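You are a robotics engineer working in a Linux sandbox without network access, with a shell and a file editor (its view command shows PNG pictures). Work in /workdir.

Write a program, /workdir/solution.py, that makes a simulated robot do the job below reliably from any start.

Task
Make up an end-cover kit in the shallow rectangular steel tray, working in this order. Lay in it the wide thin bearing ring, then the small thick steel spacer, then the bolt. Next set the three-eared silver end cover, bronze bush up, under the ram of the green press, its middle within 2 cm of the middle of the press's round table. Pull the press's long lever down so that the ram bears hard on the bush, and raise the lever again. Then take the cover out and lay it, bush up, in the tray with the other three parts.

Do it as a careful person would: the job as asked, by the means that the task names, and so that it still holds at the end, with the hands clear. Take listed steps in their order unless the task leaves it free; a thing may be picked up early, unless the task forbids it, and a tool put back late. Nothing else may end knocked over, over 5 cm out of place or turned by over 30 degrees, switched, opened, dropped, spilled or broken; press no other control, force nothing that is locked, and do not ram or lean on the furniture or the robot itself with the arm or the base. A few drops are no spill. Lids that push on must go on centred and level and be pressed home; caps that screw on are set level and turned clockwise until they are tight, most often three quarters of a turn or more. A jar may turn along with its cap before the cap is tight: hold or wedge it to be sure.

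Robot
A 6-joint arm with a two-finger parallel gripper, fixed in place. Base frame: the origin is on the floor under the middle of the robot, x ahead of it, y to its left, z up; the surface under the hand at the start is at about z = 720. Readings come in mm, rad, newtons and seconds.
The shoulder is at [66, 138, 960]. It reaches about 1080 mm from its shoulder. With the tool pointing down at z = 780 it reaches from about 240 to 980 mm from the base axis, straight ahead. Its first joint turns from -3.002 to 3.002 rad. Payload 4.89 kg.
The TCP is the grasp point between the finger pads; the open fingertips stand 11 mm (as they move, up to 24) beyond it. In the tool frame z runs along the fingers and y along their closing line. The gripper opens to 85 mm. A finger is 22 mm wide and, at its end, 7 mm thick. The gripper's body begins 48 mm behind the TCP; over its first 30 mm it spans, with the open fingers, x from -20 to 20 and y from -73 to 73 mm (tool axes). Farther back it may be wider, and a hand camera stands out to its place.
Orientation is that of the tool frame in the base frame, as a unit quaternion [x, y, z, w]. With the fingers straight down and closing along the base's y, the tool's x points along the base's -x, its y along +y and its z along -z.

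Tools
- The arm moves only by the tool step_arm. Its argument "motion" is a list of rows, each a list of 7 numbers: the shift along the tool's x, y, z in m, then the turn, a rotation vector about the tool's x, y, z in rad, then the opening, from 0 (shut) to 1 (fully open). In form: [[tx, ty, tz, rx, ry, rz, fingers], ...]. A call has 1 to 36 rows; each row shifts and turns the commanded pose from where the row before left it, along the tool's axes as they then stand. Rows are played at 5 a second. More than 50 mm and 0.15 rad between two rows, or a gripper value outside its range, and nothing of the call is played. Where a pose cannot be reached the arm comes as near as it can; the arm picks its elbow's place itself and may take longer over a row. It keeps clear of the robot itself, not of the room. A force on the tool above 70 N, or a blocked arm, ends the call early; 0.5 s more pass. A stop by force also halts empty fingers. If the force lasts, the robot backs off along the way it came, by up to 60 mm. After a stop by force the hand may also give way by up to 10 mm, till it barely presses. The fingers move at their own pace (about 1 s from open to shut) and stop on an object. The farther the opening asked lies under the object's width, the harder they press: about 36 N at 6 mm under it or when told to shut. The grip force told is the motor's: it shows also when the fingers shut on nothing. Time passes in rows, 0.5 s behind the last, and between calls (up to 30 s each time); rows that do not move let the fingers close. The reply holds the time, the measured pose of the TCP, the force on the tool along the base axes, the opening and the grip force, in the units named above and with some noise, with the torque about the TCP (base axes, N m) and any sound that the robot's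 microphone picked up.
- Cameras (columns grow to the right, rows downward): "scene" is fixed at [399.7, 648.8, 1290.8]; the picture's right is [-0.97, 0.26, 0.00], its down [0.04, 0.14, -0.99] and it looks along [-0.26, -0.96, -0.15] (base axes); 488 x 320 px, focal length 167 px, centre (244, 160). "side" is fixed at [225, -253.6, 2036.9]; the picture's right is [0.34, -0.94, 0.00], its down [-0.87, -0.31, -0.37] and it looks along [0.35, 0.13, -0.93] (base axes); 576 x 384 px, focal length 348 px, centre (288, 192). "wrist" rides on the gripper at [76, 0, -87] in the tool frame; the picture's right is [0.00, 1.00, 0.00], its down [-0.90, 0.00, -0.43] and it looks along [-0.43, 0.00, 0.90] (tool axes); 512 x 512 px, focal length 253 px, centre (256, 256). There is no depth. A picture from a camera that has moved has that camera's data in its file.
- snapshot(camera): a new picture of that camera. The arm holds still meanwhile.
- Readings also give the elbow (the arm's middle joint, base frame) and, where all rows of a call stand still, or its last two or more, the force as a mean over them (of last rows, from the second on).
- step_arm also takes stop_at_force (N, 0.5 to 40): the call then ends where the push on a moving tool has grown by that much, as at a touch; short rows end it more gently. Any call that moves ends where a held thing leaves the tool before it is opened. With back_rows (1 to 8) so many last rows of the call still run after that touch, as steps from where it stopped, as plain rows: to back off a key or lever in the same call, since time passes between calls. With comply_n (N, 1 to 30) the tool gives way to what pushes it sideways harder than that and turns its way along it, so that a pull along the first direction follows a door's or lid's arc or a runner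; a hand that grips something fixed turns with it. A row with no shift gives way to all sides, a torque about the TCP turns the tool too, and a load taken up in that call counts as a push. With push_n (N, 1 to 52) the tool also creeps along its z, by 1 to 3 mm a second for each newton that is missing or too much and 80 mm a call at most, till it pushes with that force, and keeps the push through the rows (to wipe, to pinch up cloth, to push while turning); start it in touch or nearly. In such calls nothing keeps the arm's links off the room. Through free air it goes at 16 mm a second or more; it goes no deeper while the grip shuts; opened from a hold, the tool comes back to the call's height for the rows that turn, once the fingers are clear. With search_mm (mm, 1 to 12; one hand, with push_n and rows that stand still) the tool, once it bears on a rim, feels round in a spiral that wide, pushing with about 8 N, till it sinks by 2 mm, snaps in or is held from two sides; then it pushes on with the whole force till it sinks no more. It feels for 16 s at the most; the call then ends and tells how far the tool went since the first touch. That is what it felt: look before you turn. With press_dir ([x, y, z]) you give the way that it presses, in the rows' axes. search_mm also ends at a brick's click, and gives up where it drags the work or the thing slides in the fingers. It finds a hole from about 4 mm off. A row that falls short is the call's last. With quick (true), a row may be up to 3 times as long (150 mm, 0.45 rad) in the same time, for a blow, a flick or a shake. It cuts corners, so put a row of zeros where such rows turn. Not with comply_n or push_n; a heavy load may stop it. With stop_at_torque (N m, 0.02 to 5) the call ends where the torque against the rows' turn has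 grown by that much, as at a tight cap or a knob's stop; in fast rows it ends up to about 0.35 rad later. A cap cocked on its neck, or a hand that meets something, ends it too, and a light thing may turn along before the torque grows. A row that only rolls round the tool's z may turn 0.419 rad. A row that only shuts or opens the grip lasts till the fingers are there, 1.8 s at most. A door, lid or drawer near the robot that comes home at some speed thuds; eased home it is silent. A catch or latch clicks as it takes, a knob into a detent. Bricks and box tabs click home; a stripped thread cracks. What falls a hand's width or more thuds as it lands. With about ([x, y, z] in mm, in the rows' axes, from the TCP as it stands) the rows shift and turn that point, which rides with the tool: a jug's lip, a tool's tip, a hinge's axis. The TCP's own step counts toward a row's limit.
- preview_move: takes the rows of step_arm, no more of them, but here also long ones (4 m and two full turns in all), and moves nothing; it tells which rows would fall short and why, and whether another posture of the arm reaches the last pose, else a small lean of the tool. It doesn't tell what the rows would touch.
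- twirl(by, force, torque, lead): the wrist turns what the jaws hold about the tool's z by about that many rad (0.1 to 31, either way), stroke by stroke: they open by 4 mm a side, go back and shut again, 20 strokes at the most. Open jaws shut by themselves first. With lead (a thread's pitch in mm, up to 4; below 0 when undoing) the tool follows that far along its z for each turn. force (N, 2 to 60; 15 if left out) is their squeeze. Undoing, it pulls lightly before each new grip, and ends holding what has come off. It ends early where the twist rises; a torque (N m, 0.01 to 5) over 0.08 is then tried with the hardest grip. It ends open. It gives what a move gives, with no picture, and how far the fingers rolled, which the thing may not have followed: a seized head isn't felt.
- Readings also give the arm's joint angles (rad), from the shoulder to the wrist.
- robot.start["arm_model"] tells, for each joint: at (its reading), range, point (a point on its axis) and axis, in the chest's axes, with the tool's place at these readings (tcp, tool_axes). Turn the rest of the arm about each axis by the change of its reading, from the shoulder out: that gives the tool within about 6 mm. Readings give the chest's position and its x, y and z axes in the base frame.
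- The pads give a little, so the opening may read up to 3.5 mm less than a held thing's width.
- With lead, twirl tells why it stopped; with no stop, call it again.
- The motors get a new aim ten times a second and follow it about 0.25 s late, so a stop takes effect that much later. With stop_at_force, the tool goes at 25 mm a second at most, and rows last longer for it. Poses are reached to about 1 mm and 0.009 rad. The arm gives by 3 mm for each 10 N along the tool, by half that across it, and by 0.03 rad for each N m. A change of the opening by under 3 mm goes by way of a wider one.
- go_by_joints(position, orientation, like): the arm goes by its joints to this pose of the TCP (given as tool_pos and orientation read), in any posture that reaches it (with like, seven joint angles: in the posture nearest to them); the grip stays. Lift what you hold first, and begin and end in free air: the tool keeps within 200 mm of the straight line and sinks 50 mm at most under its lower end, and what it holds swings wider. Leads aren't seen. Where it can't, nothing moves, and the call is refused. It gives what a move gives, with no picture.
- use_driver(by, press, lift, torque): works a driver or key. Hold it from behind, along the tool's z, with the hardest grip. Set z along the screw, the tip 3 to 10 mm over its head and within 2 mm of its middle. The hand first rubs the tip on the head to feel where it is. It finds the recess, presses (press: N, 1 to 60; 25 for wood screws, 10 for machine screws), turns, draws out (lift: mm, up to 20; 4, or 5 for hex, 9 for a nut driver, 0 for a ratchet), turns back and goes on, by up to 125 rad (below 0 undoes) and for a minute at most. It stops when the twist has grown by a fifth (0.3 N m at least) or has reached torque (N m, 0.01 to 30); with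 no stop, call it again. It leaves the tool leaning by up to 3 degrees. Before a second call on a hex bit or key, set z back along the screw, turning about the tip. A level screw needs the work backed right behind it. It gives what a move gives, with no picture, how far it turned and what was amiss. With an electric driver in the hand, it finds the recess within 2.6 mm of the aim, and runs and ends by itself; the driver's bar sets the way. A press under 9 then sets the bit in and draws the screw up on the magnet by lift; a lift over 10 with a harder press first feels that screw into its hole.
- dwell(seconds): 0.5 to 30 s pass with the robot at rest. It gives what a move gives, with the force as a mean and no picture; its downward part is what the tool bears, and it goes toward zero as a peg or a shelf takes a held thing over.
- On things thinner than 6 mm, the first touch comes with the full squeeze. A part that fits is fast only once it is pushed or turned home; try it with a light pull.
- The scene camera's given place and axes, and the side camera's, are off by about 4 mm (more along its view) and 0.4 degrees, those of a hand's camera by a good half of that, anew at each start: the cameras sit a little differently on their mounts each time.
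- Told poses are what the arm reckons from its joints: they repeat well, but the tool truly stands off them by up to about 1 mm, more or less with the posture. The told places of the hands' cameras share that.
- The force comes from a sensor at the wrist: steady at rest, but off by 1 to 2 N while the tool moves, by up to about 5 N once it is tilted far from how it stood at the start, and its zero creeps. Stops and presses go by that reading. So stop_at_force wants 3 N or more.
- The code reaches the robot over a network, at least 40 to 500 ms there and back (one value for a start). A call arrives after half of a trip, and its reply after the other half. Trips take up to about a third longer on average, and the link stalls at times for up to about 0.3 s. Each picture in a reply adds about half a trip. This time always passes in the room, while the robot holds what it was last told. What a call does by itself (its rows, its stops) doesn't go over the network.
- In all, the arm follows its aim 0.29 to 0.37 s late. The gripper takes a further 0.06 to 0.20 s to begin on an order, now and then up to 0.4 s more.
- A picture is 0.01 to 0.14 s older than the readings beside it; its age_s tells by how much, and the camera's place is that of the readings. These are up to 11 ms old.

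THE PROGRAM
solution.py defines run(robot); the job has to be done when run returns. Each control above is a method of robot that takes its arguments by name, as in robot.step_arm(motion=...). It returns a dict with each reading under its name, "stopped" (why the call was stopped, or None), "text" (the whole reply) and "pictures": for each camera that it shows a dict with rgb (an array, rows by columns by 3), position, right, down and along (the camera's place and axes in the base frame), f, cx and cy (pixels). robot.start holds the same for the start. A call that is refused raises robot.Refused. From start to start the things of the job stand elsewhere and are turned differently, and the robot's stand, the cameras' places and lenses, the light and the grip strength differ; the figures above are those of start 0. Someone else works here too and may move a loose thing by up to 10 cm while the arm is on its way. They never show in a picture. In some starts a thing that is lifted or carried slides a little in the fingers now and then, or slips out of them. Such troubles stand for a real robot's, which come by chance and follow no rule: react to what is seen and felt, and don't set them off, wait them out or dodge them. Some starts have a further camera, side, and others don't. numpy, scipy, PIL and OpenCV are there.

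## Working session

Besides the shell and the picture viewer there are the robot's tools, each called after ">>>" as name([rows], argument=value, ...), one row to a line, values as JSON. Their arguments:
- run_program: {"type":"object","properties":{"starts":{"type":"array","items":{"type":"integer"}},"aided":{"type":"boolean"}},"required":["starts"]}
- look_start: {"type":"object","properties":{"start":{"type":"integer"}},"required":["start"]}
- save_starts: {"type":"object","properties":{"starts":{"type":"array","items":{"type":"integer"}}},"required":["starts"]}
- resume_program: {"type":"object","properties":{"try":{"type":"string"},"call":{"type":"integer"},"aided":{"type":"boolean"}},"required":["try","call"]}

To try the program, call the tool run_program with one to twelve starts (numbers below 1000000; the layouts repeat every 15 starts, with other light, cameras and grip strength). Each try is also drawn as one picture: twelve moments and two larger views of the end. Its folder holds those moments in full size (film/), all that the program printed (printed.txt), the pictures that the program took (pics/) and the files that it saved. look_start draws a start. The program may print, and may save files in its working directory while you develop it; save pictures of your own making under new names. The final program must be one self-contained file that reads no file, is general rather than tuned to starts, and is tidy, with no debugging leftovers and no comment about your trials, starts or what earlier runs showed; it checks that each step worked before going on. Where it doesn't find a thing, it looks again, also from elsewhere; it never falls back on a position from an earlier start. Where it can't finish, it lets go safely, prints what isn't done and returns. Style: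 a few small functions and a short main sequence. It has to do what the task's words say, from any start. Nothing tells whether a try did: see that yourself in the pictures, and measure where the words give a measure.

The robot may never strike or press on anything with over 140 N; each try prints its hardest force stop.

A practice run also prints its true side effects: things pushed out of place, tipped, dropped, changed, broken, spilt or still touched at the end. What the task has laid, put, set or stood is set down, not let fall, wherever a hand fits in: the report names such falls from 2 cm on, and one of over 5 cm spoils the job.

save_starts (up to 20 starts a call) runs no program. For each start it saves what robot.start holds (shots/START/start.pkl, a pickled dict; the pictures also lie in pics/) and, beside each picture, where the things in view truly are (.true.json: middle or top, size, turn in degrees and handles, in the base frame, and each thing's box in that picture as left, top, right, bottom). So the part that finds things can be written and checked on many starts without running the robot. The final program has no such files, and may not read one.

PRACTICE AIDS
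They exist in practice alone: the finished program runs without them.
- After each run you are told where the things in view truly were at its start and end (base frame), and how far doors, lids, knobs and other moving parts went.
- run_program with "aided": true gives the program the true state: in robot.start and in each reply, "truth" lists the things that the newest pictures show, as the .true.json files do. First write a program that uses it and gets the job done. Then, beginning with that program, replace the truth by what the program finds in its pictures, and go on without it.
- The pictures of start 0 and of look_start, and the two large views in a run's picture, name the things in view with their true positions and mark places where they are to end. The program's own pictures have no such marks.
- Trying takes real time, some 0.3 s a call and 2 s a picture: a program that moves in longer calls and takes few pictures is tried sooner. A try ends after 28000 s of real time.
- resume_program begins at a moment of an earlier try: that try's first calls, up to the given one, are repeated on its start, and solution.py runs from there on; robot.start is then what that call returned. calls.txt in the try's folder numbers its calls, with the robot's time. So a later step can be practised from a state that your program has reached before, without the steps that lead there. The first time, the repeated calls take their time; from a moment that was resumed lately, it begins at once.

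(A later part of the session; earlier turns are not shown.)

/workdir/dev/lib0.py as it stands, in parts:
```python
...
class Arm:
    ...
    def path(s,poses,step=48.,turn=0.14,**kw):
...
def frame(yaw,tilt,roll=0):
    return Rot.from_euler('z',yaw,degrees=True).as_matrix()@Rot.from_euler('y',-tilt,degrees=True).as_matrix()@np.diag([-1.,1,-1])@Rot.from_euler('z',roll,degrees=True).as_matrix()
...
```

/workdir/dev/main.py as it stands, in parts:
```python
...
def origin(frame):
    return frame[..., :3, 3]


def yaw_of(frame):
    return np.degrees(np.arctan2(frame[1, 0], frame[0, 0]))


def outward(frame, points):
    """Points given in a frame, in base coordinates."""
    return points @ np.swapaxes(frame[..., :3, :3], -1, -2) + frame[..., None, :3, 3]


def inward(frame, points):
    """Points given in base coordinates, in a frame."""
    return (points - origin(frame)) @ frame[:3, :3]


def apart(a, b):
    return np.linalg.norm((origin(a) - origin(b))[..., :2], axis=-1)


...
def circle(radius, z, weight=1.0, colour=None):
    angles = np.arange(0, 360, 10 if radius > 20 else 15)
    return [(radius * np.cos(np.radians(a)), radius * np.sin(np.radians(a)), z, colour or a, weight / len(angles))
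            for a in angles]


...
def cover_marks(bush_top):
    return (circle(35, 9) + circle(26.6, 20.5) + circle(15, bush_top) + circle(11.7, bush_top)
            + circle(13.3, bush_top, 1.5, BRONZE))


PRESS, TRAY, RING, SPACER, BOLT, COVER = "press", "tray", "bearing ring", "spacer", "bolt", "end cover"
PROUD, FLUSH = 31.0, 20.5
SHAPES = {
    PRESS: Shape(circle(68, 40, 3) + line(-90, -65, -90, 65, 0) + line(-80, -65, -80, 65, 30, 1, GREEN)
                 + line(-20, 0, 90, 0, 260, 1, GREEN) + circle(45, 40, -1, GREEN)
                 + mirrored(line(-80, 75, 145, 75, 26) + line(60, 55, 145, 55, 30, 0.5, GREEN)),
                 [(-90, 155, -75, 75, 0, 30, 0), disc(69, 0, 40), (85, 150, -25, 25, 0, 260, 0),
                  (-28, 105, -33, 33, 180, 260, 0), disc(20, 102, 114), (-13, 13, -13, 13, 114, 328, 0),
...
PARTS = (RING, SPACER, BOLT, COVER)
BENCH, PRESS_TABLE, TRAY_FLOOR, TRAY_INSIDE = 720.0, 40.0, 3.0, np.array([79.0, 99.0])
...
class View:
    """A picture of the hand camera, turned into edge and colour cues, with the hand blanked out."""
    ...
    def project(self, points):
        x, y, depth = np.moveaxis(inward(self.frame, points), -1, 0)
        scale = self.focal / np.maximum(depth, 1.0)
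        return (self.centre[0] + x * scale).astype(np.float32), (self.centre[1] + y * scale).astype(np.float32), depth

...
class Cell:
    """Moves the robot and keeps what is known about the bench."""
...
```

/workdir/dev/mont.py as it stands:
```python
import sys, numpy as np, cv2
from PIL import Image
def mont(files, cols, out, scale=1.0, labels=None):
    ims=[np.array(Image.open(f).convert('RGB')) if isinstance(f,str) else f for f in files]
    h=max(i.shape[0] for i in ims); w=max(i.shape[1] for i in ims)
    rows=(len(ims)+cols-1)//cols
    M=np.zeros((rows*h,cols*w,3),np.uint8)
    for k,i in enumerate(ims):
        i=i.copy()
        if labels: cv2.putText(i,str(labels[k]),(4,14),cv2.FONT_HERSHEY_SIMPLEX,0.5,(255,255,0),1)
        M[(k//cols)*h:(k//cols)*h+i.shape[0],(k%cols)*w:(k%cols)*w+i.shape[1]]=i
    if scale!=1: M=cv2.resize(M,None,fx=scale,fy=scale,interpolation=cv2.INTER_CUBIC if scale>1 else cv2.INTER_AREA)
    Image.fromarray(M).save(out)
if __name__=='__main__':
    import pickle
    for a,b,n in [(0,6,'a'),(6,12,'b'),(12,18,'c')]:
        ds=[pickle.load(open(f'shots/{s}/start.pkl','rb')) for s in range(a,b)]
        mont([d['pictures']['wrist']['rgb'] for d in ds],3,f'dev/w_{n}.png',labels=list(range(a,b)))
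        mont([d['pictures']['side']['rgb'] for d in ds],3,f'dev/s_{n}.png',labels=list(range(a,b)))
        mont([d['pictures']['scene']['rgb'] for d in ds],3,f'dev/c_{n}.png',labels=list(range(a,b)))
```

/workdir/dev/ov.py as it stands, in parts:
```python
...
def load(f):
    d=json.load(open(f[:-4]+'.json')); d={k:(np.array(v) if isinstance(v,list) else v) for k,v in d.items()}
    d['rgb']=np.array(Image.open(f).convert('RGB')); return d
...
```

>>> run_program(starts=[1,3,4,5,6,7,8,9], aided=true)

```text
start 1: the program ran to its end; ended at 446 s after 208 calls; force stops 0; side effects: none; picture: runs/007_start1/film.png
truly, at the start (base frame, mm): bearing outer ring middle [520.0, -374.0, 728.0], turned 175.0 degrees; steel drip tray middle [905.0, -237.0, 732.0], turned 88.0 degrees; steel spacer middle [278.0, -222.0, 729.0], turned -28.0 degrees; bolt middle [461.0, -60.0, 729.0], turned 64.0 degrees; bearing end cover middle [543.0, -253.0, 730.0], turned 91.0 degrees; arbor press table top [730.0, -400.0, 760.0], turned -90.0 degrees; press lever middle [833.0, -459.0, 1086.0], turned to -0.0 degrees (shut 0.0, open 118.0); steel drip tray top [905.0, -237.0, 723.0], turned 88.0 degrees
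truly, at the end (base frame, mm): bearing outer ring middle [855.0, -206.0, 732.0], turned 178.0 degrees; steel drip tray middle [905.0, -237.0, 732.0], turned 88.0 degrees; steel spacer middle [859.0, -273.0, 733.0], turned 65.0 degrees; bolt middle [951.0, -189.0, 733.0], turned 162.0 degrees; bearing end cover middle [937.0, -259.0, 734.0], turned 88.0 degrees; arbor press table top [730.0, -400.0, 760.0], turned -90.0 degrees; press lever middle [833.0, -459.0, 1086.0], turned to -0.0 degrees (shut 0.0, open 118.0); steel drip tray top [905.0, -237.0, 723.0], turned 88.0 degrees; bronze bush middle [937.0, -259.0, 734.0], slid to 10.7 (shut 0.0, open 11.0); red degreaser wick tin middle [834.0, -30.0, 744.0], turned -90.0 degrees; gauge lifting lever middle [645.0, -74.0, 858.0], turned to -0.0 degrees (shut 0.0, open 60.0); press ram middle [730.0, -400.0, 926.0], slid to 0.0 (shut 0.0, open 45.0); gauge plunger middle [640.0, -30.0, 801.0], slid to -0.0 (shut 0.0, open 37.0)
truly, parts that move: press lever turns from 0 (shut) to 118 (open) degrees: -0 at the start, -0 to 109.4 on the way, -0 at the end; press ram slides from 0 (shut) to 45 (open) mm: 0 at the start, 0 to 38.2 on the way, 0 at the end; heater switch turns from 0 (shut) to 90 (open) degrees: 0 at the start, 0 to 0 on the way, 0 at the end; bronze bush slides from 0 (shut) to 11 (open) mm: 0 at the start, 0 to 10.7 on the way, 10.7 at the end; safety gear drawer slides from 0 (shut) to 360 (open) mm: 0 at the start, 0 to 0 on the way, 0 at the end; gauge lifting lever turns from 0 (shut) to 60 (open) degrees: -0 at the start, -0 to -0 on the way, -0 at the end; gauge plunger slides from 0 (shut) to 37 (open) mm: -0 at the start, -0 to -0 on the way, -0 at the end; gauge power key slides from 0 (shut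) to 2 (open) mm: -0 at the start, -0 to -0 on the way, -0 at the end
The kit is made up.

start 3: the program ran to its end; ended at 404 s after 198 calls; force stops 0; side effects: none; picture: runs/007_start3/film.png
truly, at the start (base frame, mm): bearing outer ring middle [518.0, -534.0, 728.0], turned -127.0 degrees; steel drip tray middle [659.0, -687.0, 732.0], turned -135.0 degrees; steel spacer middle [214.0, -633.0, 729.0], turned 95.0 degrees; bolt middle [319.0, -323.0, 729.0], turned -145.0 degrees; bearing end cover middle [439.0, -354.0, 730.0], turned -127.0 degrees; arbor press table top [446.0, -728.0, 760.0], turned -135.0 degrees; press lever middle [477.0, -842.0, 1086.0], turned to -0.0 degrees (shut 0.0, open 118.0); steel drip tray top [659.0, -687.0, 723.0], turned -135.0 degrees
truly, at the end (base frame, mm): bearing outer ring middle [673.0, -743.0, 732.0], turned -155.0 degrees; steel drip tray middle [659.0, -687.0, 732.0], turned -135.0 degrees; steel spacer middle [709.0, -683.0, 733.0], turned 97.0 degrees; bolt middle [671.0, -629.0, 732.0], turned -58.0 degrees; bearing end cover middle [616.0, -673.0, 734.0], turned -108.0 degrees; arbor press table top [446.0, -728.0, 760.0], turned -135.0 degrees; press lever middle [477.0, -842.0, 1086.0], turned to -0.0 degrees (shut 0.0, open 118.0); steel drip tray top [659.0, -687.0, 723.0], turned -135.0 degrees; bronze bush middle [616.0, -673.0, 734.0], slid to 10.7 (shut 0.0, open 11.0); gauge lifting lever middle [616.0, -438.0, 858.0], turned to -0.0 degrees (shut 0.0, open 60.0); red degreaser wick tin middle [786.0, -546.0, 744.0], turned -135.0 degrees; press ram middle [446.0, -728.0, 926.0], slid to 0.0 (shut 0.0, open 45.0); gauge plunger middle [644.0, -403.0, 801.0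], slid to -0.0 (shut 0.0, open 37.0)
truly, parts that move: press lever turns from 0 (shut) to 118 (open) degrees: -0 at the start, -0 to 109.4 on the way, -0 at the end; press ram slides from 0 (shut) to 45 (open) mm: 0 at the start, 0 to 38.2 on the way, 0 at the end; heater switch turns from 0 (shut) to 90 (open) degrees: 0 at the start, 0 to 0 on the way, 0 at the end; safety gear drawer slides from 0 (shut) to 360 (open) mm: 0 at the start, 0 to 0 on the way, 0 at the end; gauge lifting lever turns from 0 (shut) to 60 (open) degrees: -0 at the start, -0 to -0 on the way, -0 at the end; bronze bush slides from 0 (shut) to 11 (open) mm: 0 at the start, 0 to 10.7 on the way, 10.7 at the end; gauge plunger slides from 0 (shut) to 37 (open) mm: -0 at the start, -0 to -0 on the way, -0 at the end; bolts drawer slides from 0 (shut) to 360 (open) mm: 0 at the start, 0 to 0 on the way, 0 at the end
Trying again: the bolt slipped out of the fingers.
The kit is made up.

start 4: the program ran to its end; ended at 449 s after 203 calls; force stops 0; side effects: none; picture: runs/007_start4/film.png
truly, at the start (base frame, mm): bearing outer ring middle [581.0, -94.0, 728.0], turned 68.0 degrees; steel drip tray middle [889.0, -170.0, 732.0], turned -90.0 degrees; steel spacer middle [480.0, -418.0, 729.0], turned -131.0 degrees; bolt middle [449.0, -45.0, 729.0], turned 135.0 degrees; bearing end cover middle [564.0, 67.0, 730.0], turned -90.0 degrees; arbor press table top [780.0, -350.0, 760.0], turned -90.0 degrees; press lever middle [883.0, -409.0, 1086.0], turned to -0.0 degrees (shut 0.0, open 118.0); steel drip tray top [889.0, -170.0, 723.0], turned -90.0 degrees
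truly, at the end (base frame, mm): bearing outer ring middle [838.0, -139.0, 732.0], turned 45.0 degrees; steel drip tray middle [889.0, -170.0, 732.0], turned -90.0 degrees; steel spacer middle [838.0, -215.0, 733.0], turned -135.0 degrees; bolt middle [946.0, -121.0, 733.0], turned 164.0 degrees; bearing end cover middle [929.0, -190.0, 734.0], turned -90.0 degrees; arbor press table top [780.0, -350.0, 760.0], turned -90.0 degrees; press lever middle [883.0, -409.0, 1086.0], turned to -0.0 degrees (shut 0.0, open 118.0); steel drip tray top [889.0, -170.0, 723.0], turned -90.0 degrees; bronze bush middle [929.0, -190.0, 734.0], slid to 10.7 (shut 0.0, open 11.0); red degreaser wick tin middle [879.0, 20.0, 744.0], turned -90.0 degrees; gauge lifting lever middle [695.0, -24.0, 858.0], turned to -0.0 degrees (shut 0.0, open 60.0); press ram middle [780.0, -350.0, 926.0], slid to 0.0 (shut 0.0, open 45.0)
truly, parts that move: press lever turns from 0 (shut) to 118 (open) degrees: -0 at the start, -0 to 109.5 on the way, -0 at the end; press ram slides from 0 (shut) to 45 (open) mm: 0 at the start, 0 to 38.2 on the way, 0 at the end; heater switch turns from 0 (shut) to 90 (open) degrees: 0 at the start, 0 to 0 on the way, 0 at the end; safety gear drawer slides from 0 (shut) to 360 (open) mm: 0 at the start, 0 to 0 on the way, 0 at the end; gauge lifting lever turns from 0 (shut) to 60 (open) degrees: -0 at the start, -0 to -0 on the way, -0 at the end; bronze bush slides from 0 (shut) to 11 (open) mm: 0 at the start, 0 to 10.7 on the way, 10.7 at the end; gauge plunger slides from 0 (shut) to 37 (open) mm: -0 at the start, -0 to -0 on the way, -0 at the end; black clamp lever turns from 0 (shut) to 90 (open) degrees: 0 at the start, 0 to 0 on the way, 0 at the end
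The kit is made up.

start 5: the program ran to its end; ended at 410 s after 202 calls; force stops 0; side effects: none; picture: runs/007_start5/film.png
truly, at the start (base frame, mm): bearing outer ring middle [428.0, -553.0, 728.0], turned -118.0 degrees; steel drip tray middle [852.0, -233.0, 732.0], turned 81.0 degrees; steel spacer middle [361.0, -135.0, 729.0], turned 140.0 degrees; bolt middle [326.0, -459.0, 729.0], turned -45.0 degrees; bearing end cover middle [513.0, -127.0, 730.0], turned 173.0 degrees; arbor press table top [730.0, -400.0, 760.0], turned -90.0 degrees; press lever middle [833.0, -459.0, 1086.0], turned to -0.0 degrees (shut 0.0, open 118.0); steel drip tray top [852.0, -233.0, 723.0], turned 81.0 degrees
truly, at the end (base frame, mm): bearing outer ring middle [807.0, -194.0, 732.0], turned -99.0 degrees; steel drip tray middle [852.0, -233.0, 732.0], turned 81.0 degrees; steel spacer middle [788.0, -262.0, 733.0], turned -121.0 degrees; bolt middle [916.0, -194.0, 733.0], turned -25.0 degrees; bearing end cover middle [889.0, -259.0, 734.0], turned 179.0 degrees; arbor press table top [730.0, -400.0, 760.0], turned -90.0 degrees; press lever middle [833.0, -459.0, 1086.0], turned to -0.0 degrees (shut 0.0, open 118.0); steel drip tray top [852.0, -233.0, 723.0], turned 81.0 degrees; bronze bush middle [889.0, -259.0, 734.0], slid to 10.7 (shut 0.0, open 11.0); red degreaser wick tin middle [857.0, -30.0, 744.0], turned -90.0 degrees; press ram middle [730.0, -400.0, 926.0], slid to 0.0 (shut 0.0, open 45.0); gauge lifting lever middle [645.0, -74.0, 858.0], turned to -0.0 degrees (shut 0.0, open 60.0)
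truly, parts that move: press lever turns from 0 (shut) to 118 (open) degrees: -0 at the start, -0 to 109.5 on the way, -0 at the end; press ram slides from 0 (shut) to 45 (open) mm: 0 at the start, 0 to 38.2 on the way, 0 at the end; heater switch turns from 0 (shut) to 90 (open) degrees: 0 at the start, 0 to 0 on the way, 0 at the end; safety gear drawer slides from 0 (shut) to 360 (open) mm: 0 at the start, 0 to 0 on the way, 0 at the end; gauge lifting lever turns from 0 (shut) to 60 (open) degrees: -0 at the start, -0 to -0 on the way, -0 at the end; bronze bush slides from 0 (shut) to 11 (open) mm: 0 at the start, 0 to 10.7 on the way, 10.7 at the end; gauge plunger slides from 0 (shut) to 37 (open) mm: -0 at the start, -0 to -0 on the way, -0 at the end; gauge power key slides from 0 (shut) to 2 (open) mm: -0 at the start, -0 to -0 on the way, -0 at the end
The kit is made up.

start 6: the program ran to its end; ended at 454 s after 217 calls; force stops 0; side effects: none; picture: runs/007_start6/film.png
truly, at the start (base frame, mm): bearing outer ring middle [523.0, -305.0, 728.0], turned -97.0 degrees; steel drip tray middle [839.0, -120.0, 732.0], turned -90.0 degrees; steel spacer middle [300.0, -445.0, 729.0], turned 156.0 degrees; bolt middle [406.0, -106.0, 729.0], turned 53.0 degrees; bearing end cover middle [539.0, -120.0, 730.0], turned -6.0 degrees; arbor press table top [730.0, -300.0, 760.0], turned -90.0 degrees; press lever middle [833.0, -359.0, 1086.0], turned to -0.0 degrees (shut 0.0, open 118.0); steel drip tray top [839.0, -120.0, 723.0], turned -90.0 degrees
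truly, at the end (base frame, mm): bearing outer ring middle [789.0, -89.0, 732.0], turned -89.0 degrees; steel drip tray middle [839.0, -120.0, 732.0], turned -90.0 degrees; steel spacer middle [794.0, -157.0, 733.0], turned -157.0 degrees; bolt middle [890.0, -71.0, 733.0], turned 164.0 degrees; bearing end cover middle [871.0, -139.0, 734.0], turned 8.0 degrees; arbor press table top [730.0, -300.0, 760.0], turned -90.0 degrees; press lever middle [833.0, -359.0, 1086.0], turned to -0.0 degrees (shut 0.0, open 118.0); steel drip tray top [839.0, -120.0, 723.0], turned -90.0 degrees; bronze bush middle [871.0, -139.0, 734.0], slid to 10.7 (shut 0.0, open 11.0); red degreaser wick tin middle [829.0, 70.0, 744.0], turned -90.0 degrees; gauge lifting lever middle [645.0, 26.0, 858.0], turned to -0.0 degrees (shut 0.0, open 60.0); press ram middle [730.0, -300.0, 926.0], slid to 0.0 (shut 0.0, open 45.0); gauge plunger middle [640.0, 70.0, 801.0], slid to -0.0 (shut 0.0, open 37.0)
truly, parts that move: press lever turns from 0 (shut) to 118 (open) degrees: -0 at the start, -0 to 109.5 on the way, -0 at the end; press ram slides from 0 (shut) to 45 (open) mm: 0 at the start, 0 to 38.2 on the way, 0 at the end; heater switch turns from 0 (shut) to 90 (open) degrees: 0 at the start, 0 to 0 on the way, 0 at the end; bronze bush slides from 0 (shut) to 11 (open) mm: 0 at the start, 0 to 10.7 on the way, 10.7 at the end; gauge lifting lever turns from 0 (shut) to 60 (open) degrees: -0 at the start, -0 to -0 on the way, -0 at the end; gauge plunger slides from 0 (shut) to 37 (open) mm: -0 at the start, -0 to -0 on the way, -0 at the end; black clamp lever turns from 0 (shut) to 90 (open) degrees: 0 at the start, 0 to 0 on the way, 0 at the end; gauge power key slides from 0 (shut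) to 2 (open) mm: -0 at the start, -0 to -0 on the way, -0 at the end
The kit is made up.

start 7: the program ran to its end; ended at 528 s after 246 calls; force stops 0; side effects: none; picture: runs/007_start7/film.png
truly, at the start (base frame, mm): bearing outer ring middle [657.0, 291.0, 728.0], turned 147.0 degrees; steel drip tray middle [436.0, 804.0, 732.0], turned -15.0 degrees; steel spacer middle [749.0, 406.0, 729.0], turned 97.0 degrees; bolt middle [293.0, 380.0, 729.0], turned -63.0 degrees; bearing end cover middle [474.0, 589.0, 730.0], turned -6.0 degrees; arbor press table top [600.0, 630.0, 760.0], turned 0.0 degrees; press lever middle [659.0, 733.0, 1086.0], turned to -0.0 degrees (shut 0.0, open 118.0); steel drip tray top [436.0, 804.0, 723.0], turned -15.0 degrees
truly, at the end (base frame, mm): bearing outer ring middle [393.0, 763.0, 732.0], turned 168.0 degrees; steel drip tray middle [436.0, 804.0, 732.0], turned -15.0 degrees; steel spacer middle [464.0, 743.0, 733.0], turned 82.0 degrees; bolt middle [401.0, 861.0, 733.0], turned -121.0 degrees; bearing end cover middle [463.0, 826.0, 734.0], turned -22.0 degrees; arbor press table top [600.0, 630.0, 760.0], turned 0.0 degrees; press lever middle [659.0, 733.0, 1086.0], turned to -0.0 degrees (shut 0.0, open 118.0); steel drip tray top [436.0, 804.0, 723.0], turned -15.0 degrees; bronze bush middle [463.0, 826.0, 734.0], slid to 10.7 (shut 0.0, open 11.0); red degreaser wick tin middle [230.0, 759.0, 744.0], turned 0.0 degrees; press ram middle [600.0, 630.0, 926.0], slid to 0.0 (shut 0.0, open 45.0); gauge lifting lever middle [274.0, 545.0, 858.0], turned to -0.0 degrees (shut 0.0, open 60.0)
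truly, parts that move: press lever turns from 0 (shut) to 118 (open) degrees: -0 at the start, -0 to 109.6 on the way, -0 at the end; press ram slides from 0 (shut) to 45 (open) mm: 0 at the start, 0 to 38.3 on the way, 0 at the end; heater switch turns from 0 (shut) to 90 (open) degrees: 0 at the start, 0 to 0 on the way, 0 at the end; gauge lifting lever turns from 0 (shut) to 60 (open) degrees: -0 at the start, -0 to -0 on the way, -0 at the end; bronze bush slides from 0 (shut) to 11 (open) mm: 0 at the start, 0 to 10.7 on the way, 10.7 at the end; gauge plunger slides from 0 (shut) to 37 (open) mm: -0 at the start, -0 to -0 on the way, -0 at the end; bolts drawer slides from 0 (shut) to 360 (open) mm: 0 at the start, 0 to 0 on the way, 0 at the end; black clamp lever turns from 0 (shut) to 90 (open) degrees: 0 at the start, 0 to 0 on the way, 0 at the end
Trying again: the ram was not felt to push the bush home.
The kit is made up.

start 8: the program ran to its end; ended at 428 s after 198 calls; force stops 0; side effects: none; picture: runs/007_start8/film.png
truly, at the start (base frame, mm): bearing outer ring middle [492.0, -439.0, 728.0], turned 54.0 degrees; steel drip tray middle [962.0, -246.0, 732.0], turned 48.0 degrees; steel spacer middle [377.0, -326.0, 729.0], turned 163.0 degrees; bolt middle [606.0, -278.0, 729.0], turned -125.0 degrees; bearing end cover middle [473.0, -119.0, 730.0], turned 1.0 degrees; arbor press table top [780.0, -450.0, 760.0], turned -90.0 degrees; press lever middle [883.0, -509.0, 1086.0], turned to -0.0 degrees (shut 0.0, open 118.0); steel drip tray top [962.0, -246.0, 723.0], turned 48.0 degrees
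truly, at the end (base frame, mm): bearing outer ring middle [904.0, -234.0, 732.0], turned 123.0 degrees; steel drip tray middle [962.0, -246.0, 732.0], turned 48.0 degrees; steel spacer middle [945.0, -180.0, 733.0], turned 138.0 degrees; bolt middle [989.0, -212.0, 733.0], turned 1.0 degrees; bearing end cover middle [982.0, -283.0, 734.0], turned 75.0 degrees; arbor press table top [780.0, -450.0, 760.0], turned -90.0 degrees; press lever middle [883.0, -509.0, 1086.0], turned to -0.0 degrees (shut 0.0, open 118.0); steel drip tray top [962.0, -246.0, 723.0], turned 48.0 degrees; bronze bush middle [982.0, -283.0, 734.0], slid to 10.7 (shut 0.0, open 11.0); red degreaser wick tin middle [950.0, -31.0, 744.0], turned -90.0 degrees; gauge lifting lever middle [695.0, -124.0, 858.0], turned to -0.0 degrees (shut 0.0, open 60.0); gauge plunger middle [690.0, -80.0, 801.0], slid to -0.0 (shut 0.0, open 37.0); press ram middle [780.0, -450.0, 926.0], slid to 0.0 (shut 0.0, open 45.0); red swing brake lever middle [1338.0, 36.0, 776.0], turned to 0.0 degrees (shut 0.0, open 90.0)
truly, parts that move: press lever turns from 0 (shut) to 118 (open) degrees: -0 at the start, -0 to 109.5 on the way, -0 at the end; press ram slides from 0 (shut) to 45 (open) mm: 0 at the start, 0 to 38.2 on the way, 0 at the end; heater switch turns from 0 (shut) to 90 (open) degrees: 0 at the start, 0 to 0 on the way, 0 at the end; safety gear drawer slides from 0 (shut) to 360 (open) mm: 0 at the start, 0 to 0 on the way, 0 at the end; gauge lifting lever turns from 0 (shut) to 60 (open) degrees: -0 at the start, -0 to -0 on the way, -0 at the end; gauge plunger slides from 0 (shut) to 37 (open) mm: -0 at the start, -0 to -0 on the way, -0 at the end; bronze bush slides from 0 (shut) to 11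 (open) mm: 0 at the start, 0 to 10.7 on the way, 10.7 at the end; black clamp lever turns from 0 (shut) to 90 (open) degrees: 0 at the start, 0 to 0 on the way, 0 at the end
Trying again: the bearing ring is no longer where it was.
The kit is made up.

start 9: the program ran to its end; ended at 381 s after 186 calls; force stops 0; side effects: none; picture: runs/007_start9/film.png
truly, at the start (base frame, mm): bearing outer ring middle [488.0, -276.0, 728.0], turned 156.0 degrees; steel drip tray middle [949.0, -78.0, 732.0], turned -99.0 degrees; steel spacer middle [646.0, -155.0, 729.0], turned 150.0 degrees; bolt middle [335.0, -205.0, 729.0], turned -100.0 degrees; bearing end cover middle [485.0, 40.0, 730.0], turned 180.0 degrees; arbor press table top [780.0, -250.0, 760.0], turned -90.0 degrees; press lever middle [883.0, -309.0, 1086.0], turned to -0.0 degrees (shut 0.0, open 118.0); steel drip tray top [949.0, -78.0, 723.0], turned -99.0 degrees
truly, at the end (base frame, mm): bearing outer ring middle [996.0, -116.0, 732.0], turned 162.0 degrees; steel drip tray middle [949.0, -78.0, 732.0], turned -99.0 degrees; steel spacer middle [1007.0, -50.0, 733.0], turned 125.0 degrees; bolt middle [931.0, -26.0, 733.0], turned -25.0 degrees; bearing end cover middle [904.0, -91.0, 734.0], turned -145.0 degrees; arbor press table top [780.0, -250.0, 760.0], turned -90.0 degrees; press lever middle [883.0, -309.0, 1086.0], turned to -0.0 degrees (shut 0.0, open 118.0); steel drip tray top [949.0, -78.0, 723.0], turned -99.0 degrees; bronze bush middle [904.0, -91.0, 734.0], slid to 10.7 (shut 0.0, open 11.0); red degreaser wick tin middle [950.0, 157.0, 744.0], turned -90.0 degrees; gauge lifting lever middle [695.0, 76.0, 858.0], turned to -0.0 degrees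 (shut 0.0, open 60.0); press ram middle [780.0, -250.0, 926.0], slid to 0.0 (shut 0.0, open 45.0); gauge plunger middle [690.0, 120.0, 801.0], slid to -0.0 (shut 0.0, open 37.0)
truly, parts that move: press lever turns from 0 (shut) to 118 (open) degrees: -0 at the start, -0 to 109.5 on the way, -0 at the end; press ram slides from 0 (shut) to 45 (open) mm: 0 at the start, 0 to 38.2 on the way, 0 at the end; heater switch turns from 0 (shut) to 90 (open) degrees: 0 at the start, 0 to 0 on the way, 0 at the end; safety gear drawer slides from 0 (shut) to 360 (open) mm: 0 at the start, 0 to 0 on the way, 0 at the end; gauge lifting lever turns from 0 (shut) to 60 (open) degrees: -0 at the start, -0 to -0 on the way, -0 at the end; bronze bush slides from 0 (shut) to 11 (open) mm: 0 at the start, 0 to 10.7 on the way, 10.7 at the end; gauge plunger slides from 0 (shut) to 37 (open) mm: -0 at the start, -0 to -0 on the way, -0 at the end; gauge power key slides from 0 (shut) to 2 (open) mm: -0 at the start, -0 to -0 on the way, -0 at the end
The kit is made up.
```

```bash
cd /workdir; grep -c leant runs/007_*/log.txt | tr '\n' ' '; echo; grep -h 'leant\|reach\|heard' runs/007_*/log.txt | cut -c1-200 | head; echo; grep -n -A32 '> pull_down' runs/007_start7/log.txt | cut -c1-170 | awk 'NR<4||(NR>9&&NR<30)||NR>34' | head -44; grep -B6 -A8 'slipped' runs/007_start3/log.txt | cut -c1-220
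```

```text
runs/007_start1/log.txt:0 runs/007_start3/log.txt:0 runs/007_start4/log.txt:0 runs/007_start5/log.txt:0 runs/007_start6/log.txt:0 runs/007_start7/log.txt:0 runs/007_start8/log.txt:0 runs/007_start9/log.txt:0 

165:> pull_down
166-  t=275.1 p=[659.8, 447.2, 1154.5] e=[-0.2 -0.4  1.6] F=[-1.0, 3.5, 2.9] w=34.4 g=1.2
167-  t=276.7 p=[660.8, 436.1, 1142.7] e=[ 0.8 -0.5  1.4] F=[-0.1, 2.7, 3.8] w=34.4 g=1.4
174-  t=290.0 p=[659.4, 393.6, 1080.2] e=[-0.6  4.6 10.2] F=[-0.8, 17.5, 22.2] w=40.0 g=12.8
175-  t=292.1 p=[658.8, 389.3, 1071.5] e=[-1.2  4.8 11.4] F=[-0.8, 18.3, 25.6] w=40.3 g=14.3
176-  t=294.1 p=[658.6, 384.9, 1062.4] e=[-1.4  4.1 11. ] F=[-1.5, 16.8, 23.9] w=40.7 g=13.3
177-  t=295.6 p=[658.6, 381.5, 1054.1] e=[-1.4  4.4 12.5] F=[-2.1, 17.6, 27.4] w=41.1 g=15.1
178-  t=296.9 p=[658.3, 378.1, 1045.9] e=[-1.7  3.9 12.9] F=[-2.7, 17.3, 27.8] w=41.1 g=14.5
179-  t=298.2 p=[658.2, 375.1, 1037.3] e=[-1.8  3.6 13. ] F=[-4.1, 15.6, 28.9] w=41.4 g=14.8
180-  t=299.4 p=[658.2, 372.5, 1029.2] e=[-1.8  3.4 13.5] F=[-4.3, 14.3, 29.6] w=41.4 g=14.9
181-  t=300.7 p=[658.5, 369.5, 1020.6] e=[-1.5  2.6 13.6] F=[-4.1, 13.8, 29.6] w=41.4 g=14.8
182-  t=301.9 p=[658.6, 367.2, 1012.5] e=[-1.4  2.2 14.3] F=[-3.8, 11.2, 30.8] w=41.4 g=15.0
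183-  t=303.2 p=[658.5, 365.0, 1003.7] e=[-1.5  1.6 14.2] F=[-3.8, 10.9, 31.1] w=41.4 g=15.2
184-  t=304.5 p=[658.6, 362.9, 994.9] e=[-1.4  0.9 14.1] F=[-3.8, 9.2, 31.4] w=41.4 g=15.4
185-  t=305.8 p=[658.6, 361.8, 986.7] e=[-1.4  0.9 14.7] F=[-4.0, 8.3, 31.5] w=41.4 g=15.3
186-  t=307.2 p=[659.7, 359.9, 976.8] e=[-0.3 -0.1 13.7] F=[-1.1, 6.7, 31.4] w=41.4 g=15.5
187-  t=308.5 p=[659.7, 358.8, 968.6] e=[-0.3 -0.6 14.5] F=[-0.9, 4.9, 32.3] w=41.4 g=15.4
188-  t=309.8 p=[659.7, 358.1, 960.8] e=[-0.3 -1.  15.5] F=[-0.6, 5.6, 34.8] w=42.2 g=17.0
189-  t=311.0 p=[659.7, 358.8, 957.6] e=[-0.3 -0.2 20.1] F=[-0.3, 8.1, 45.2] w=46.6 g=22.5
190-  t=312.1 p=[659.1, 359.5, 954.1] e=[-0.9  0.5 20.2] F=[-0.6, 9.4, 45.4] w=53.6 g=22.7
191-  t=313.1 p=[659.3, 360.3, 950.4] e=[-0.7  1.2 20.1] F=[0.6, 11.7, 45.7] w=59.9 g=22.2
192-  t=314.2 p=[659.9, 361.0, 946.3] e=[-0.1  1.8 19.5] F=[0.6, 12.5, 45.3] w=67.3 g=22.3
193-  t=315.3 p=[660.7, 361.1, 942.9] e=[ 0.7  1.7 19.9] F=[2.9, 15.3, 46.2] w=72.9 g=22.6
216:> pull_down
217-  t=363.3 p=[661.8, 447.7, 1155.8] e=[1.8 0.1 2.9] F=[-1.4, 1.7, 3.6] w=34.4 g=1.5
218-  t=365.0 p=[662.3, 435.8, 1143.7] e=[ 2.3 -0.8  2.4] F=[-0.9, 1.6, 3.2] w=34.4 g=1.4
219-  t=366.7 p=[662.2, 425.7, 1131.8] e=[ 2.2 -0.6  2.7] F=[-0.4, 1.4, 3.7] w=34.4 g=1.6
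220-  t=368.4 p=[662.2, 415.8, 1119.7] e=[ 2.2 -0.8  3.3] F=[-0.3, 1.2, 4.0] w=34.4 g=1.4
221-  t=370.0 p=[662.4, 406.7, 1105.8] e=[ 2.4 -0.9  2.6] F=[-0.9, 1.2, 4.1] w=34.4 g=1.7
222-  t=371.7 p=[662.7, 398.0, 1092.2] e=[ 2.7 -1.3  2.6] F=[-0.1, 1.1, 4.7] w=34.4 g=1.4
223-  t=373.4 p=[662.4, 390.9, 1078.3] e=[ 2.4 -0.9  2.8] F=[0.6, 1.9, 3.7] w=34.4 g=1.2
224-  t=375.0 p=[662.3, 383.3, 1063.9] e=[ 2.3 -1.6  2.8] F=[-0.2, 1.5, 3.8] w=34.4 g=1.1
225-  t=376.7 p=[663.2, 377.5, 1049.5] e=[ 3.2 -1.4  3.2] F=[-0.1, 1.9, 4.1] w=34.4 g=1.2
226-  t=378.4 p=[662.7, 372.0, 1034.0] e=[ 2.7 -1.6  2.8] F=[0.5, 2.3, 4.4] w=34.4 g=0.8
227-  t=380.0 p=[663.3, 367.2, 1019.2] e=[ 3.3 -1.9  3.3] F=[0.3, 1.0, 4.3] w=34.4 g=1.2
228-  t=381.7 p=[663.2, 363.5, 1003.2] e=[ 3.2 -1.9  2.8] F=[0.4, 0.5, 4.5] w=34.4 g=1.5
229-  t=383.4 p=[663.0, 360.7, 987.8] e=[ 3.  -1.9  3.1] F=[1.0, -0.6, 5.2] w=34.4 g=1.7
230-  t=385.0 p=[662.6, 358.6, 972.4] e=[ 2.6 -2.   3.6] F=[0.5, 0.7, 4.8] w=34.4 g=1.7
231-  t=387.4 p=[663.2, 358.3, 961.8] e=[ 3.2 -1.1  8.9] F=[2.8, 3.5, 18.7] w=38.5 g=8.3
232-  t=389.6 p=[663.2, 359.2, 957.7] e=[ 3.2  0.2 19.2] F=[6.5, 8.1, 42.0] w=43.7 g=20.6
233-  t=391.4 p=[665.4, 359.2, 951.7] e=[ 5.4  0.2 18.1] F=[11.2, 11.0, 41.3] w=52.5 g=20.4
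234-  t=392.6 p=[666.0, 360.2, 947.1] e=[ 6.   1.  18.8] F=[11.9, 12.3, 42.2] w=60.7 g=20.3
235-  t=393.9 p=[665.6, 360.4, 944.6] e=[ 5.6  1.  21.3] F=[12.4, 12.9, 49.1] w=64.8 g=19.6
236-  t=403.4 p=[659.7, 778.1, 1219.8] e=[-0.3  0.8 -1.4] F=[-1.4, 2.0, 0.2] w=34.4 g=1.3
  t=167.3 p=[318.7, -323.1, 761.5] e=[-0.3 -0.1  0.7] F=[0.4, -0.2, -0.2] w=31.9 g=0.1
  t=170.1 p=[319.1, -323.5, 747.2] e=[ 0.1 -0.5  0.4] F=[-0.3, -0.4, 0.3] w=31.9 g=0.0
  t=171.7 p=[319.1, -323.4, 747.2] e=[ 0.1 -0.4  0.4] F=[-0.1, -0.2, 0.1] w=9.6 g=36.5
  t=173.9 p=[318.6, -323.1, 802.2] e=[-0.4 -0.1  0.4] F=[-0.1, -0.5, -1.1] w=9.6 g=36.0
> set_down
  t=177.8 p=[500.8, -562.0, 794.1] e=[-169.4   67.2  -10.7] F=[-0.2, -0.4, -0.8] w=0.0 g=29.0 stopped in row 17: the held thing left the tool; the commanded pose is now the measured one
!  set_down the bolt slipped out of the fingers
> free_hand
> locate tray
  t=180.8 p=[600.0, -677.0, 997.9] e=[-2.   0.2 -0.4] F=[0.0, -0.9, 0.0] w=0.0 g=28.6
SPOT tray v=[31] r=120 fit=1.00 at [ 659. -687.  720.] -135 err [0. 0. 0.] 0.0 tilt 0 (0.0s)
> locate bolt
  t=183.7 p=[475.9, -577.8, 849.3] e=[-0.1 -0.2  0.8] F=[0.0, -0.7, 0.0] w=0.0 g=29.2
SPOT bolt v=[32] r=120 fit=1.00 at [ 437. -534.  720.] -80 err [0. 0. 5.] 0.0 tilt 60 (0.0s)
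> plan_transfer bolt
```

```bash
cd /workdir; for d in runs/007_*; do echo -n "$(grep -o 'w=6[5-9].[0-9] g=[0-9.]*' $d/log.txt | sort -t= -k3 -n | tail -1); "; done; echo
cat > dev/ev.py <<'E'
import sys,glob,pickle,time,collections; sys.path.insert(0,'dev')
import numpy as np, cv2
from PIL import Image
import main as M
from main import *
np.set_printoptions(suppress=True,precision=1,linewidth=200)
class Run:
    def __init__(s,d):
        s.d=d; s.P,s.C=pickle.load(open(d+'/rec.pkl','rb')); s.F=sorted(glob.glob(d+'/pics/*_wrist.png')); assert len(s.F)==len(s.P),(len(s.F),len(s.P))
        s.err=np.zeros(3); s.cache={}
    def rgb(s,i): return np.array(Image.open(s.F[i]).convert('RGB'))
    def view(s,i):
        if i not in s.cache:
            p=s.P[i]; b=p['hand']; s.cache[i]=View(dict(p['pic'],rgb=s.rgb(i)),s.err,outward(p['tool'],b[:,:3]),b[:,3])
        return s.cache[i]
    def cell(s,c):
        cell=Cell.__new__(Cell); cell.at=dict(c['at']); cell.shapes=dict(SHAPES); cell.hold=None
        if c['flush']: cell.shapes[COVER]=SHAPES[COVER]._replace(marks=cover_marks(FLUSH))
        return cell
    def spot(s,c,**k):
        c=dict(c,**k); return spot(s.cell(c),c['name'],[s.view(i) for i in c['views']],c['near'],c['radius'],c['shun'])
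    def calibrate(s):
        cs=[c for c in s.C if c['radius']==15][:4]; lhs=[];rhs=[]; middle=cs[0]['near']
        for c in cs:
            view=s.view(c['views'][0]); seen=origin(s.spot(c)[0])+(0,0,FLUSH)
            ray=(seen-origin(view.frame)); ray/=np.linalg.norm(ray); A=np.eye(3)-np.outer(ray,ray)
            lhs.append(A@np.hstack([np.eye(3),-view.frame[:3,:2]])); rhs.append(A@(seen-middle-(0,0,FLUSH)))
        lhs,rhs=np.vstack(lhs),np.concatenate(rhs)
        fix=np.linalg.solve(lhs.T@lhs+np.diag([0,0,.5,.03,.03]),lhs.T@rhs); s.err=np.array([fix[3],fix[4],0]); s.cache={}
        return fix,abs(lhs@fix-rhs).max()
def kind(c):
    k={120:'close',15:'cal',30:'near',110:'held',560:'survey',1200:'start'}.get(c['radius'],str(c['radius']))
    if c['name']==PRESS and k=='close' and PRESS not in c['at']: k='high'
    T=c['truth']
    if c['name'] in PARTS and T is not None:
        if T[2,3]>750: k+='P'
        elif TRAY in c['at'] and (abs(inward(c['at'][TRAY],origin(T))[:2])<TRAY_INSIDE).all(): k+='T'
    return k
def one(d):
    r=Run(d); cal=r.calibrate(); out=[]
    for n,c in enumerate(r.C):
        T=c['truth']
        if T is None or (NAMES and c['name'] not in NAMES): continue
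        t=time.time(); f,fit=r.spot(c); t=time.time()-t
        present=abs(origin(T)-c['near'])[:2].max()<c['radius']
        per=SHAPES[c['name']].period; dy=(yaw_of(f)-yaw_of(T)+90)%180-90 if per else 0
        other=r.spot(c,shun=[T])[1] if c['radius']>100 and c['name'] in PARTS else 0
        out.append(dict(run=d,n=n,name=c['name'],kind=kind(c),present=present,fit=fit,err=apart(f,T),d=(origin(f)-origin(T))[:2],dy=dy,other=other,t=t,views=c['views']))
    return d,cal,out
NAMES=[]
def report(R):
    G=collections.defaultdict(list)
    for o in R: G[o['name'],o['kind']].append(o)
    for k,v in sorted(G.items()):
        ok=[o for o in v if o['present'] and o['err']<10 and abs(o['dy'])<15]; bad=[o for o in v if o['present'] and not(o['err']<10 and abs(o['dy'])<15)]
        A=lambda key:np.array([o[key] for o in ok] or [0])
        print(f"{k[0][-6:]:6} {k[1]:7} n={len(ok):3} fit {A('fit').min():.2f}/{np.median(A('fit')):.2f} other {max(o['other'] for o in v):.2f} err {np.median(A('err')):.1f}/{A('err').max():.1f} yaw {abs(A('dy')).max():.1f} t {A('t').max():.1f}",'BAD' if bad else '',[(o['run'][5:],o['n'],round(o['fit'],2),int(o['err'])) for o in bad][:3] or '',len(bad) or '')
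if __name__=='__main__':
    from multiprocessing import Pool
    cv2.setNumThreads(1)
    NAMES+=[getattr(M,a) for a in sys.argv[2:]]
    ds=[d for g in sys.argv[1].split(',') for d in sorted(glob.glob('runs/'+g))]
    res=Pool(2).map(one,ds); R=[o for _,_,out in res for o in out]; pickle.dump(R,open('/tmp/ev.pkl','wb'))
    if not NAMES:
        for d,cal,_ in res: print(d[5:],cal[0],round(cal[1],1),end=' | ')
        print()
    report(R)
E
export OMP_NUM_THREADS=1 OPENBLAS_NUM_THREADS=1; time python3 dev/ev.py '007_*'
```

```text
w=68.0 g=24.2; w=68.4 g=36.1; w=68.9 g=43.6; w=67.9 g=38.8; w=68.0 g=40.0; w=67.3 g=22.3; w=68.2 g=30.6; w=65.7 g=34.0; 
007_start1 [ 0.1  0.4 -0.1 -0.1  0.7] 0.4 | 007_start3 [-0.6  0.5 -0.2 -1.5  0.2] 0.5 | 007_start4 [ 0.5  1.1 -0.2 -1.7  0.3] 0.5 | 007_start5 [-1.2 -0.8 -0.2 -0.5  0.6] 0.3 | 007_start6 [ 6.  -2.6  1.1 -3.3 -1.9] 7.3 | 007_start7 [-0.3  1.   0.1  1.2  0.3] 0.4 | 007_start8 [ 0.9 -0.7 -0.2 -2.9  0.9] 0.3 | 007_start9 [ 0.2 -0.1 -0.  -0.8  0.1] 0.3 | 
g ring close   n= 17 fit 0.59/0.71 other 0.21 err 0.7/7.2 yaw 0.0 t 0.1   
g ring closeT  n= 16 fit 0.64/0.79 other 0.29 err 0.8/6.5 yaw 0.0 t 0.1   
g ring near    n=  8 fit 0.37/0.66 other 0.00 err 1.1/6.9 yaw 0.0 t 0.0   
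g ring survey  n=  8 fit 0.61/0.72 other 0.31 err 1.8/7.3 yaw 0.0 t 0.4   
bolt   close   n= 17 fit 0.60/0.76 other 0.61 err 3.9/9.2 yaw 6.3 t 0.2   
bolt   closeT  n= 13 fit 0.59/0.80 other 0.86 err 1.4/7.6 yaw 3.6 t 0.2 BAD [('007_start3', 37, np.float64(0.67), 92), ('007_start9', 34, np.float64(0.55), 118), ('007_start9', 48, np.float64(0.62), 68)] 3
bolt   near    n=  8 fit 0.60/0.70 other 0.00 err 5.1/7.0 yaw 6.9 t 0.1 BAD [('007_start3', 31, np.float64(0.49), 10)] 1
bolt   survey  n=  7 fit 0.54/0.67 other 0.54 err 5.5/8.1 yaw 6.9 t 1.0 BAD [('007_start6', 16, np.float64(0.61), 13)] 1
 cover cal     n= 35 fit 0.63/0.78 other 0.00 err 1.1/7.4 yaw 0.0 t 0.0   
 cover close   n= 22 fit 0.59/0.83 other 0.30 err 1.2/7.8 yaw 0.0 t 0.1   
 cover closeP  n= 16 fit 0.42/0.57 other 0.40 err 1.7/9.6 yaw 0.0 t 0.0 BAD [('007_start6', 44, np.float64(0.56), 10)] 1
 cover closeT  n=  8 fit 0.67/0.72 other 0.19 err 1.1/6.7 yaw 0.0 t 0.1   
 cover near    n= 13 fit 0.54/0.63 other 0.00 err 1.6/8.5 yaw 0.0 t 0.0   
 cover survey  n=  8 fit 0.62/0.70 other 0.36 err 1.9/7.1 yaw 0.0 t 0.6   
press  close   n=  9 fit 0.51/0.57 other 0.00 err 2.5/8.3 yaw 3.7 t 0.3   
press  high    n=  8 fit 0.46/0.52 other 0.00 err 2.9/7.3 yaw 1.9 t 0.2   
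press  start   n=  8 fit 0.50/0.60 other 0.00 err 5.6/8.8 yaw 2.8 t 5.4   
spacer close   n= 16 fit 0.70/0.87 other 0.41 err 0.9/7.4 yaw 0.0 t 0.0   
spacer closeT  n= 16 fit 0.60/0.72 other 0.32 err 0.9/7.2 yaw 0.0 t 0.0   
spacer near    n=  8 fit 0.67/0.72 other 0.00 err 0.9/6.5 yaw 0.0 t 0.0   
spacer survey  n=  8 fit 0.44/0.76 other 0.45 err 2.3/7.4 yaw 0.0 t 0.2   
tray   close   n=103 fit 0.70/0.88 other 0.00 err 2.3/7.7 yaw 2.5 t 0.1   
tray   held    n= 15 fit 0.32/0.43 other 0.00 err 1.6/7.1 yaw 1.3 t 0.3 BAD [('007_start1', 26, np.float64(0.41), 12), ('007_start1', 32, np.float64(0.34), 23), ('007_start3', 20, np.float64(0.26), 20)] 17
tray   survey  n=  8 fit 0.55/0.58 other 0.00 err 2.8/5.8 yaw 1.7 t 1.2   
real	1m5.221s
user	1m59.890s
sys	0m6.676s
```

```bash
cd /workdir; cat > dev/show.py <<'E'
from ev import *
from mont import mont
def crop(r,i,centre,half,size=300,marks=(),gamma=1):
    v=r.view(i); u,w,d=v.project(np.array([centre],float)); h=half*v.focal/d[0]; k=size/(2*h)
    A=np.array([[k,0,size/2-k*u[0]],[0,k,size/2-k*w[0]]]); im=cv2.warpAffine(r.rgb(i),A,(size,size),flags=cv2.INTER_CUBIC)
    im=((im/255.)**gamma*255).astype(np.uint8)
    for frame,mk,col in marks:
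        mk=np.array(mk); a,b,_=v.project(outward(frame,mk[:,:3]))
        for x,y,m in zip(a,b,mk): cv2.circle(im,(int((k*x+A[0,2])*8),int((k*y+A[1,2])*8)),9,(col if m[3]>=0 else (0,255,255)) if m[4]>0 else (255,128,0),-1,cv2.LINE_AA,3)
    return im
E
cd dev; cd ..; python3 - <<'E'
import sys; sys.path.insert(0,'dev')
from show import *
r=Run('runs/007_start6'); ims=[];lab=[]
for c in [c for c in r.C if c['radius']==15][:8]: print(origin(c['truth']),origin(r.spot(c)[0]),c['near'])
for d in ('007_start1','007_start4','007_start5','007_start8'):
    r=Run('runs/'+d); r.calibrate()
    for c in [c for c in r.C if c['name']==BOLT and c['radius'] in(120,30)][1:]:
        T=c['truth']; f,fit=r.spot(c)
        ims.append(crop(r,c['views'][0],origin(T)+(0,0,8),48,300,[(T,SHAPES[BOLT].marks,(255,0,255))])); lab.append(f"{kind(c)} {fit:.2f} {inward(T,origin(f))[:2]} {yaw_of(f)-yaw_of(T):.0f}")
mont(ims,4,'dev/a.png',1,lab)
E
```

```text
[ 539. -120.  720.] [ 541. -123.  720.] [ 539. -120.  720.]
[ 539. -120.  720.] [ 540.5 -118.5  720. ] [ 539. -120.  720.]
[ 539. -120.  720.] [ 540.  -117.5  720. ] [ 539. -120.  720.]
[ 488. -119.  720.] [ 554.  -132.5  720. ] [ 539. -120.  720.]
[ 488. -119.  720.] [ 486.5 -116.5  720. ] [ 488. -119.  720.]
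[ 488. -119.  720.] [ 485. -121.  720.] [ 488. -119.  720.]
[ 488. -119.  720.] [ 486.5 -122.   720. ] [ 488. -119.  720.]
[ 488. -119.  720.] [ 488.  -121.5  720. ] [ 488. -119.  720.]
```

View /workdir/dev/a.png

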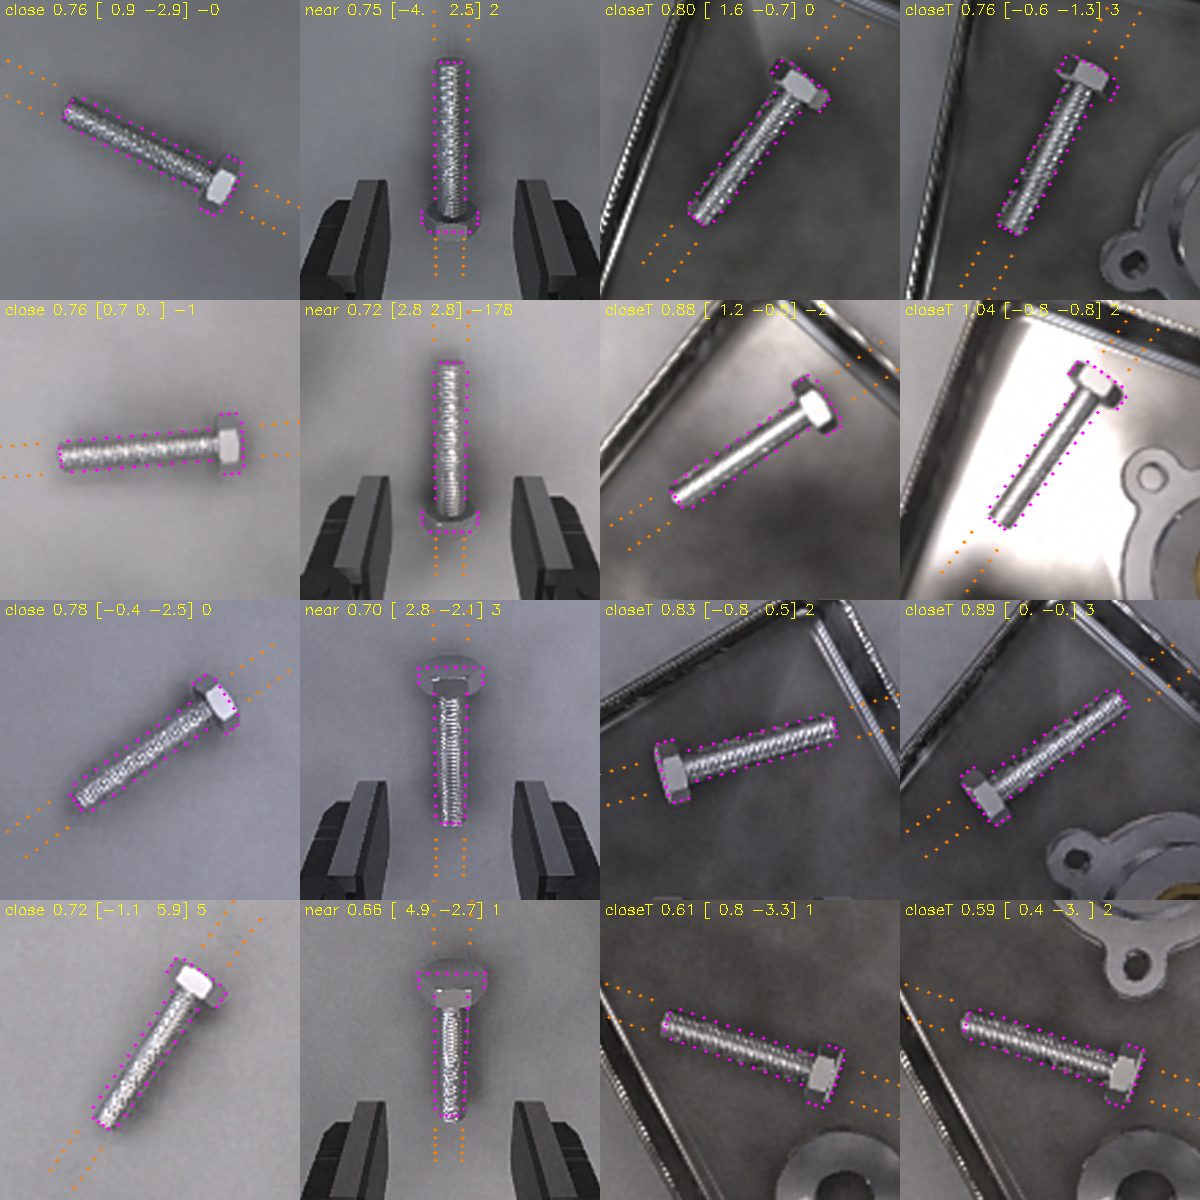

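```bash
cd /workdir; python3 - <<'E'
import sys; sys.path.insert(0,'dev')
from show import *
ims=[];lab=[]
for d in ('007_start1','007_start4','007_start7','007_start8'):
    r=Run('runs/'+d); r.calibrate()
    c=[c for c in r.C if c['name']==PRESS and kind(c)=='close'][0]
    T=c['truth']; f,fit=r.spot(c)
    ims.append(crop(r,c['views'][0],outward(T,np.array([(30,0,60.)]))[0],190,400,[(T,SHAPES[PRESS].marks,(255,0,255))],.8)); lab.append(f"{fit:.2f} {inward(T,origin(f))[:2]} {yaw_of(f)-yaw_of(T):.1f}")
for k in ('close','held'):
  for d in ('007_start1','007_start4','007_start7','007_start8'):
    r=Run('runs/'+d); r.calibrate()
    c=[c for c in r.C if c['name']==TRAY and kind(c)==k][1]
    T=c['truth']; f,fit=r.spot(c)
    ims.append(crop(r,c['views'][0],origin(T)+(0,0,20),150 if k=='close' else 110,400,[(T,SHAPES[TRAY].marks,(255,0,255))],.8)); lab.append(f"{fit:.2f} {inward(T,origin(f))[:2]} {yaw_of(f)-yaw_of(T):.1f}")
mont(ims,4,'dev/a.png',1,lab)
E
```

```text
(no output)
```

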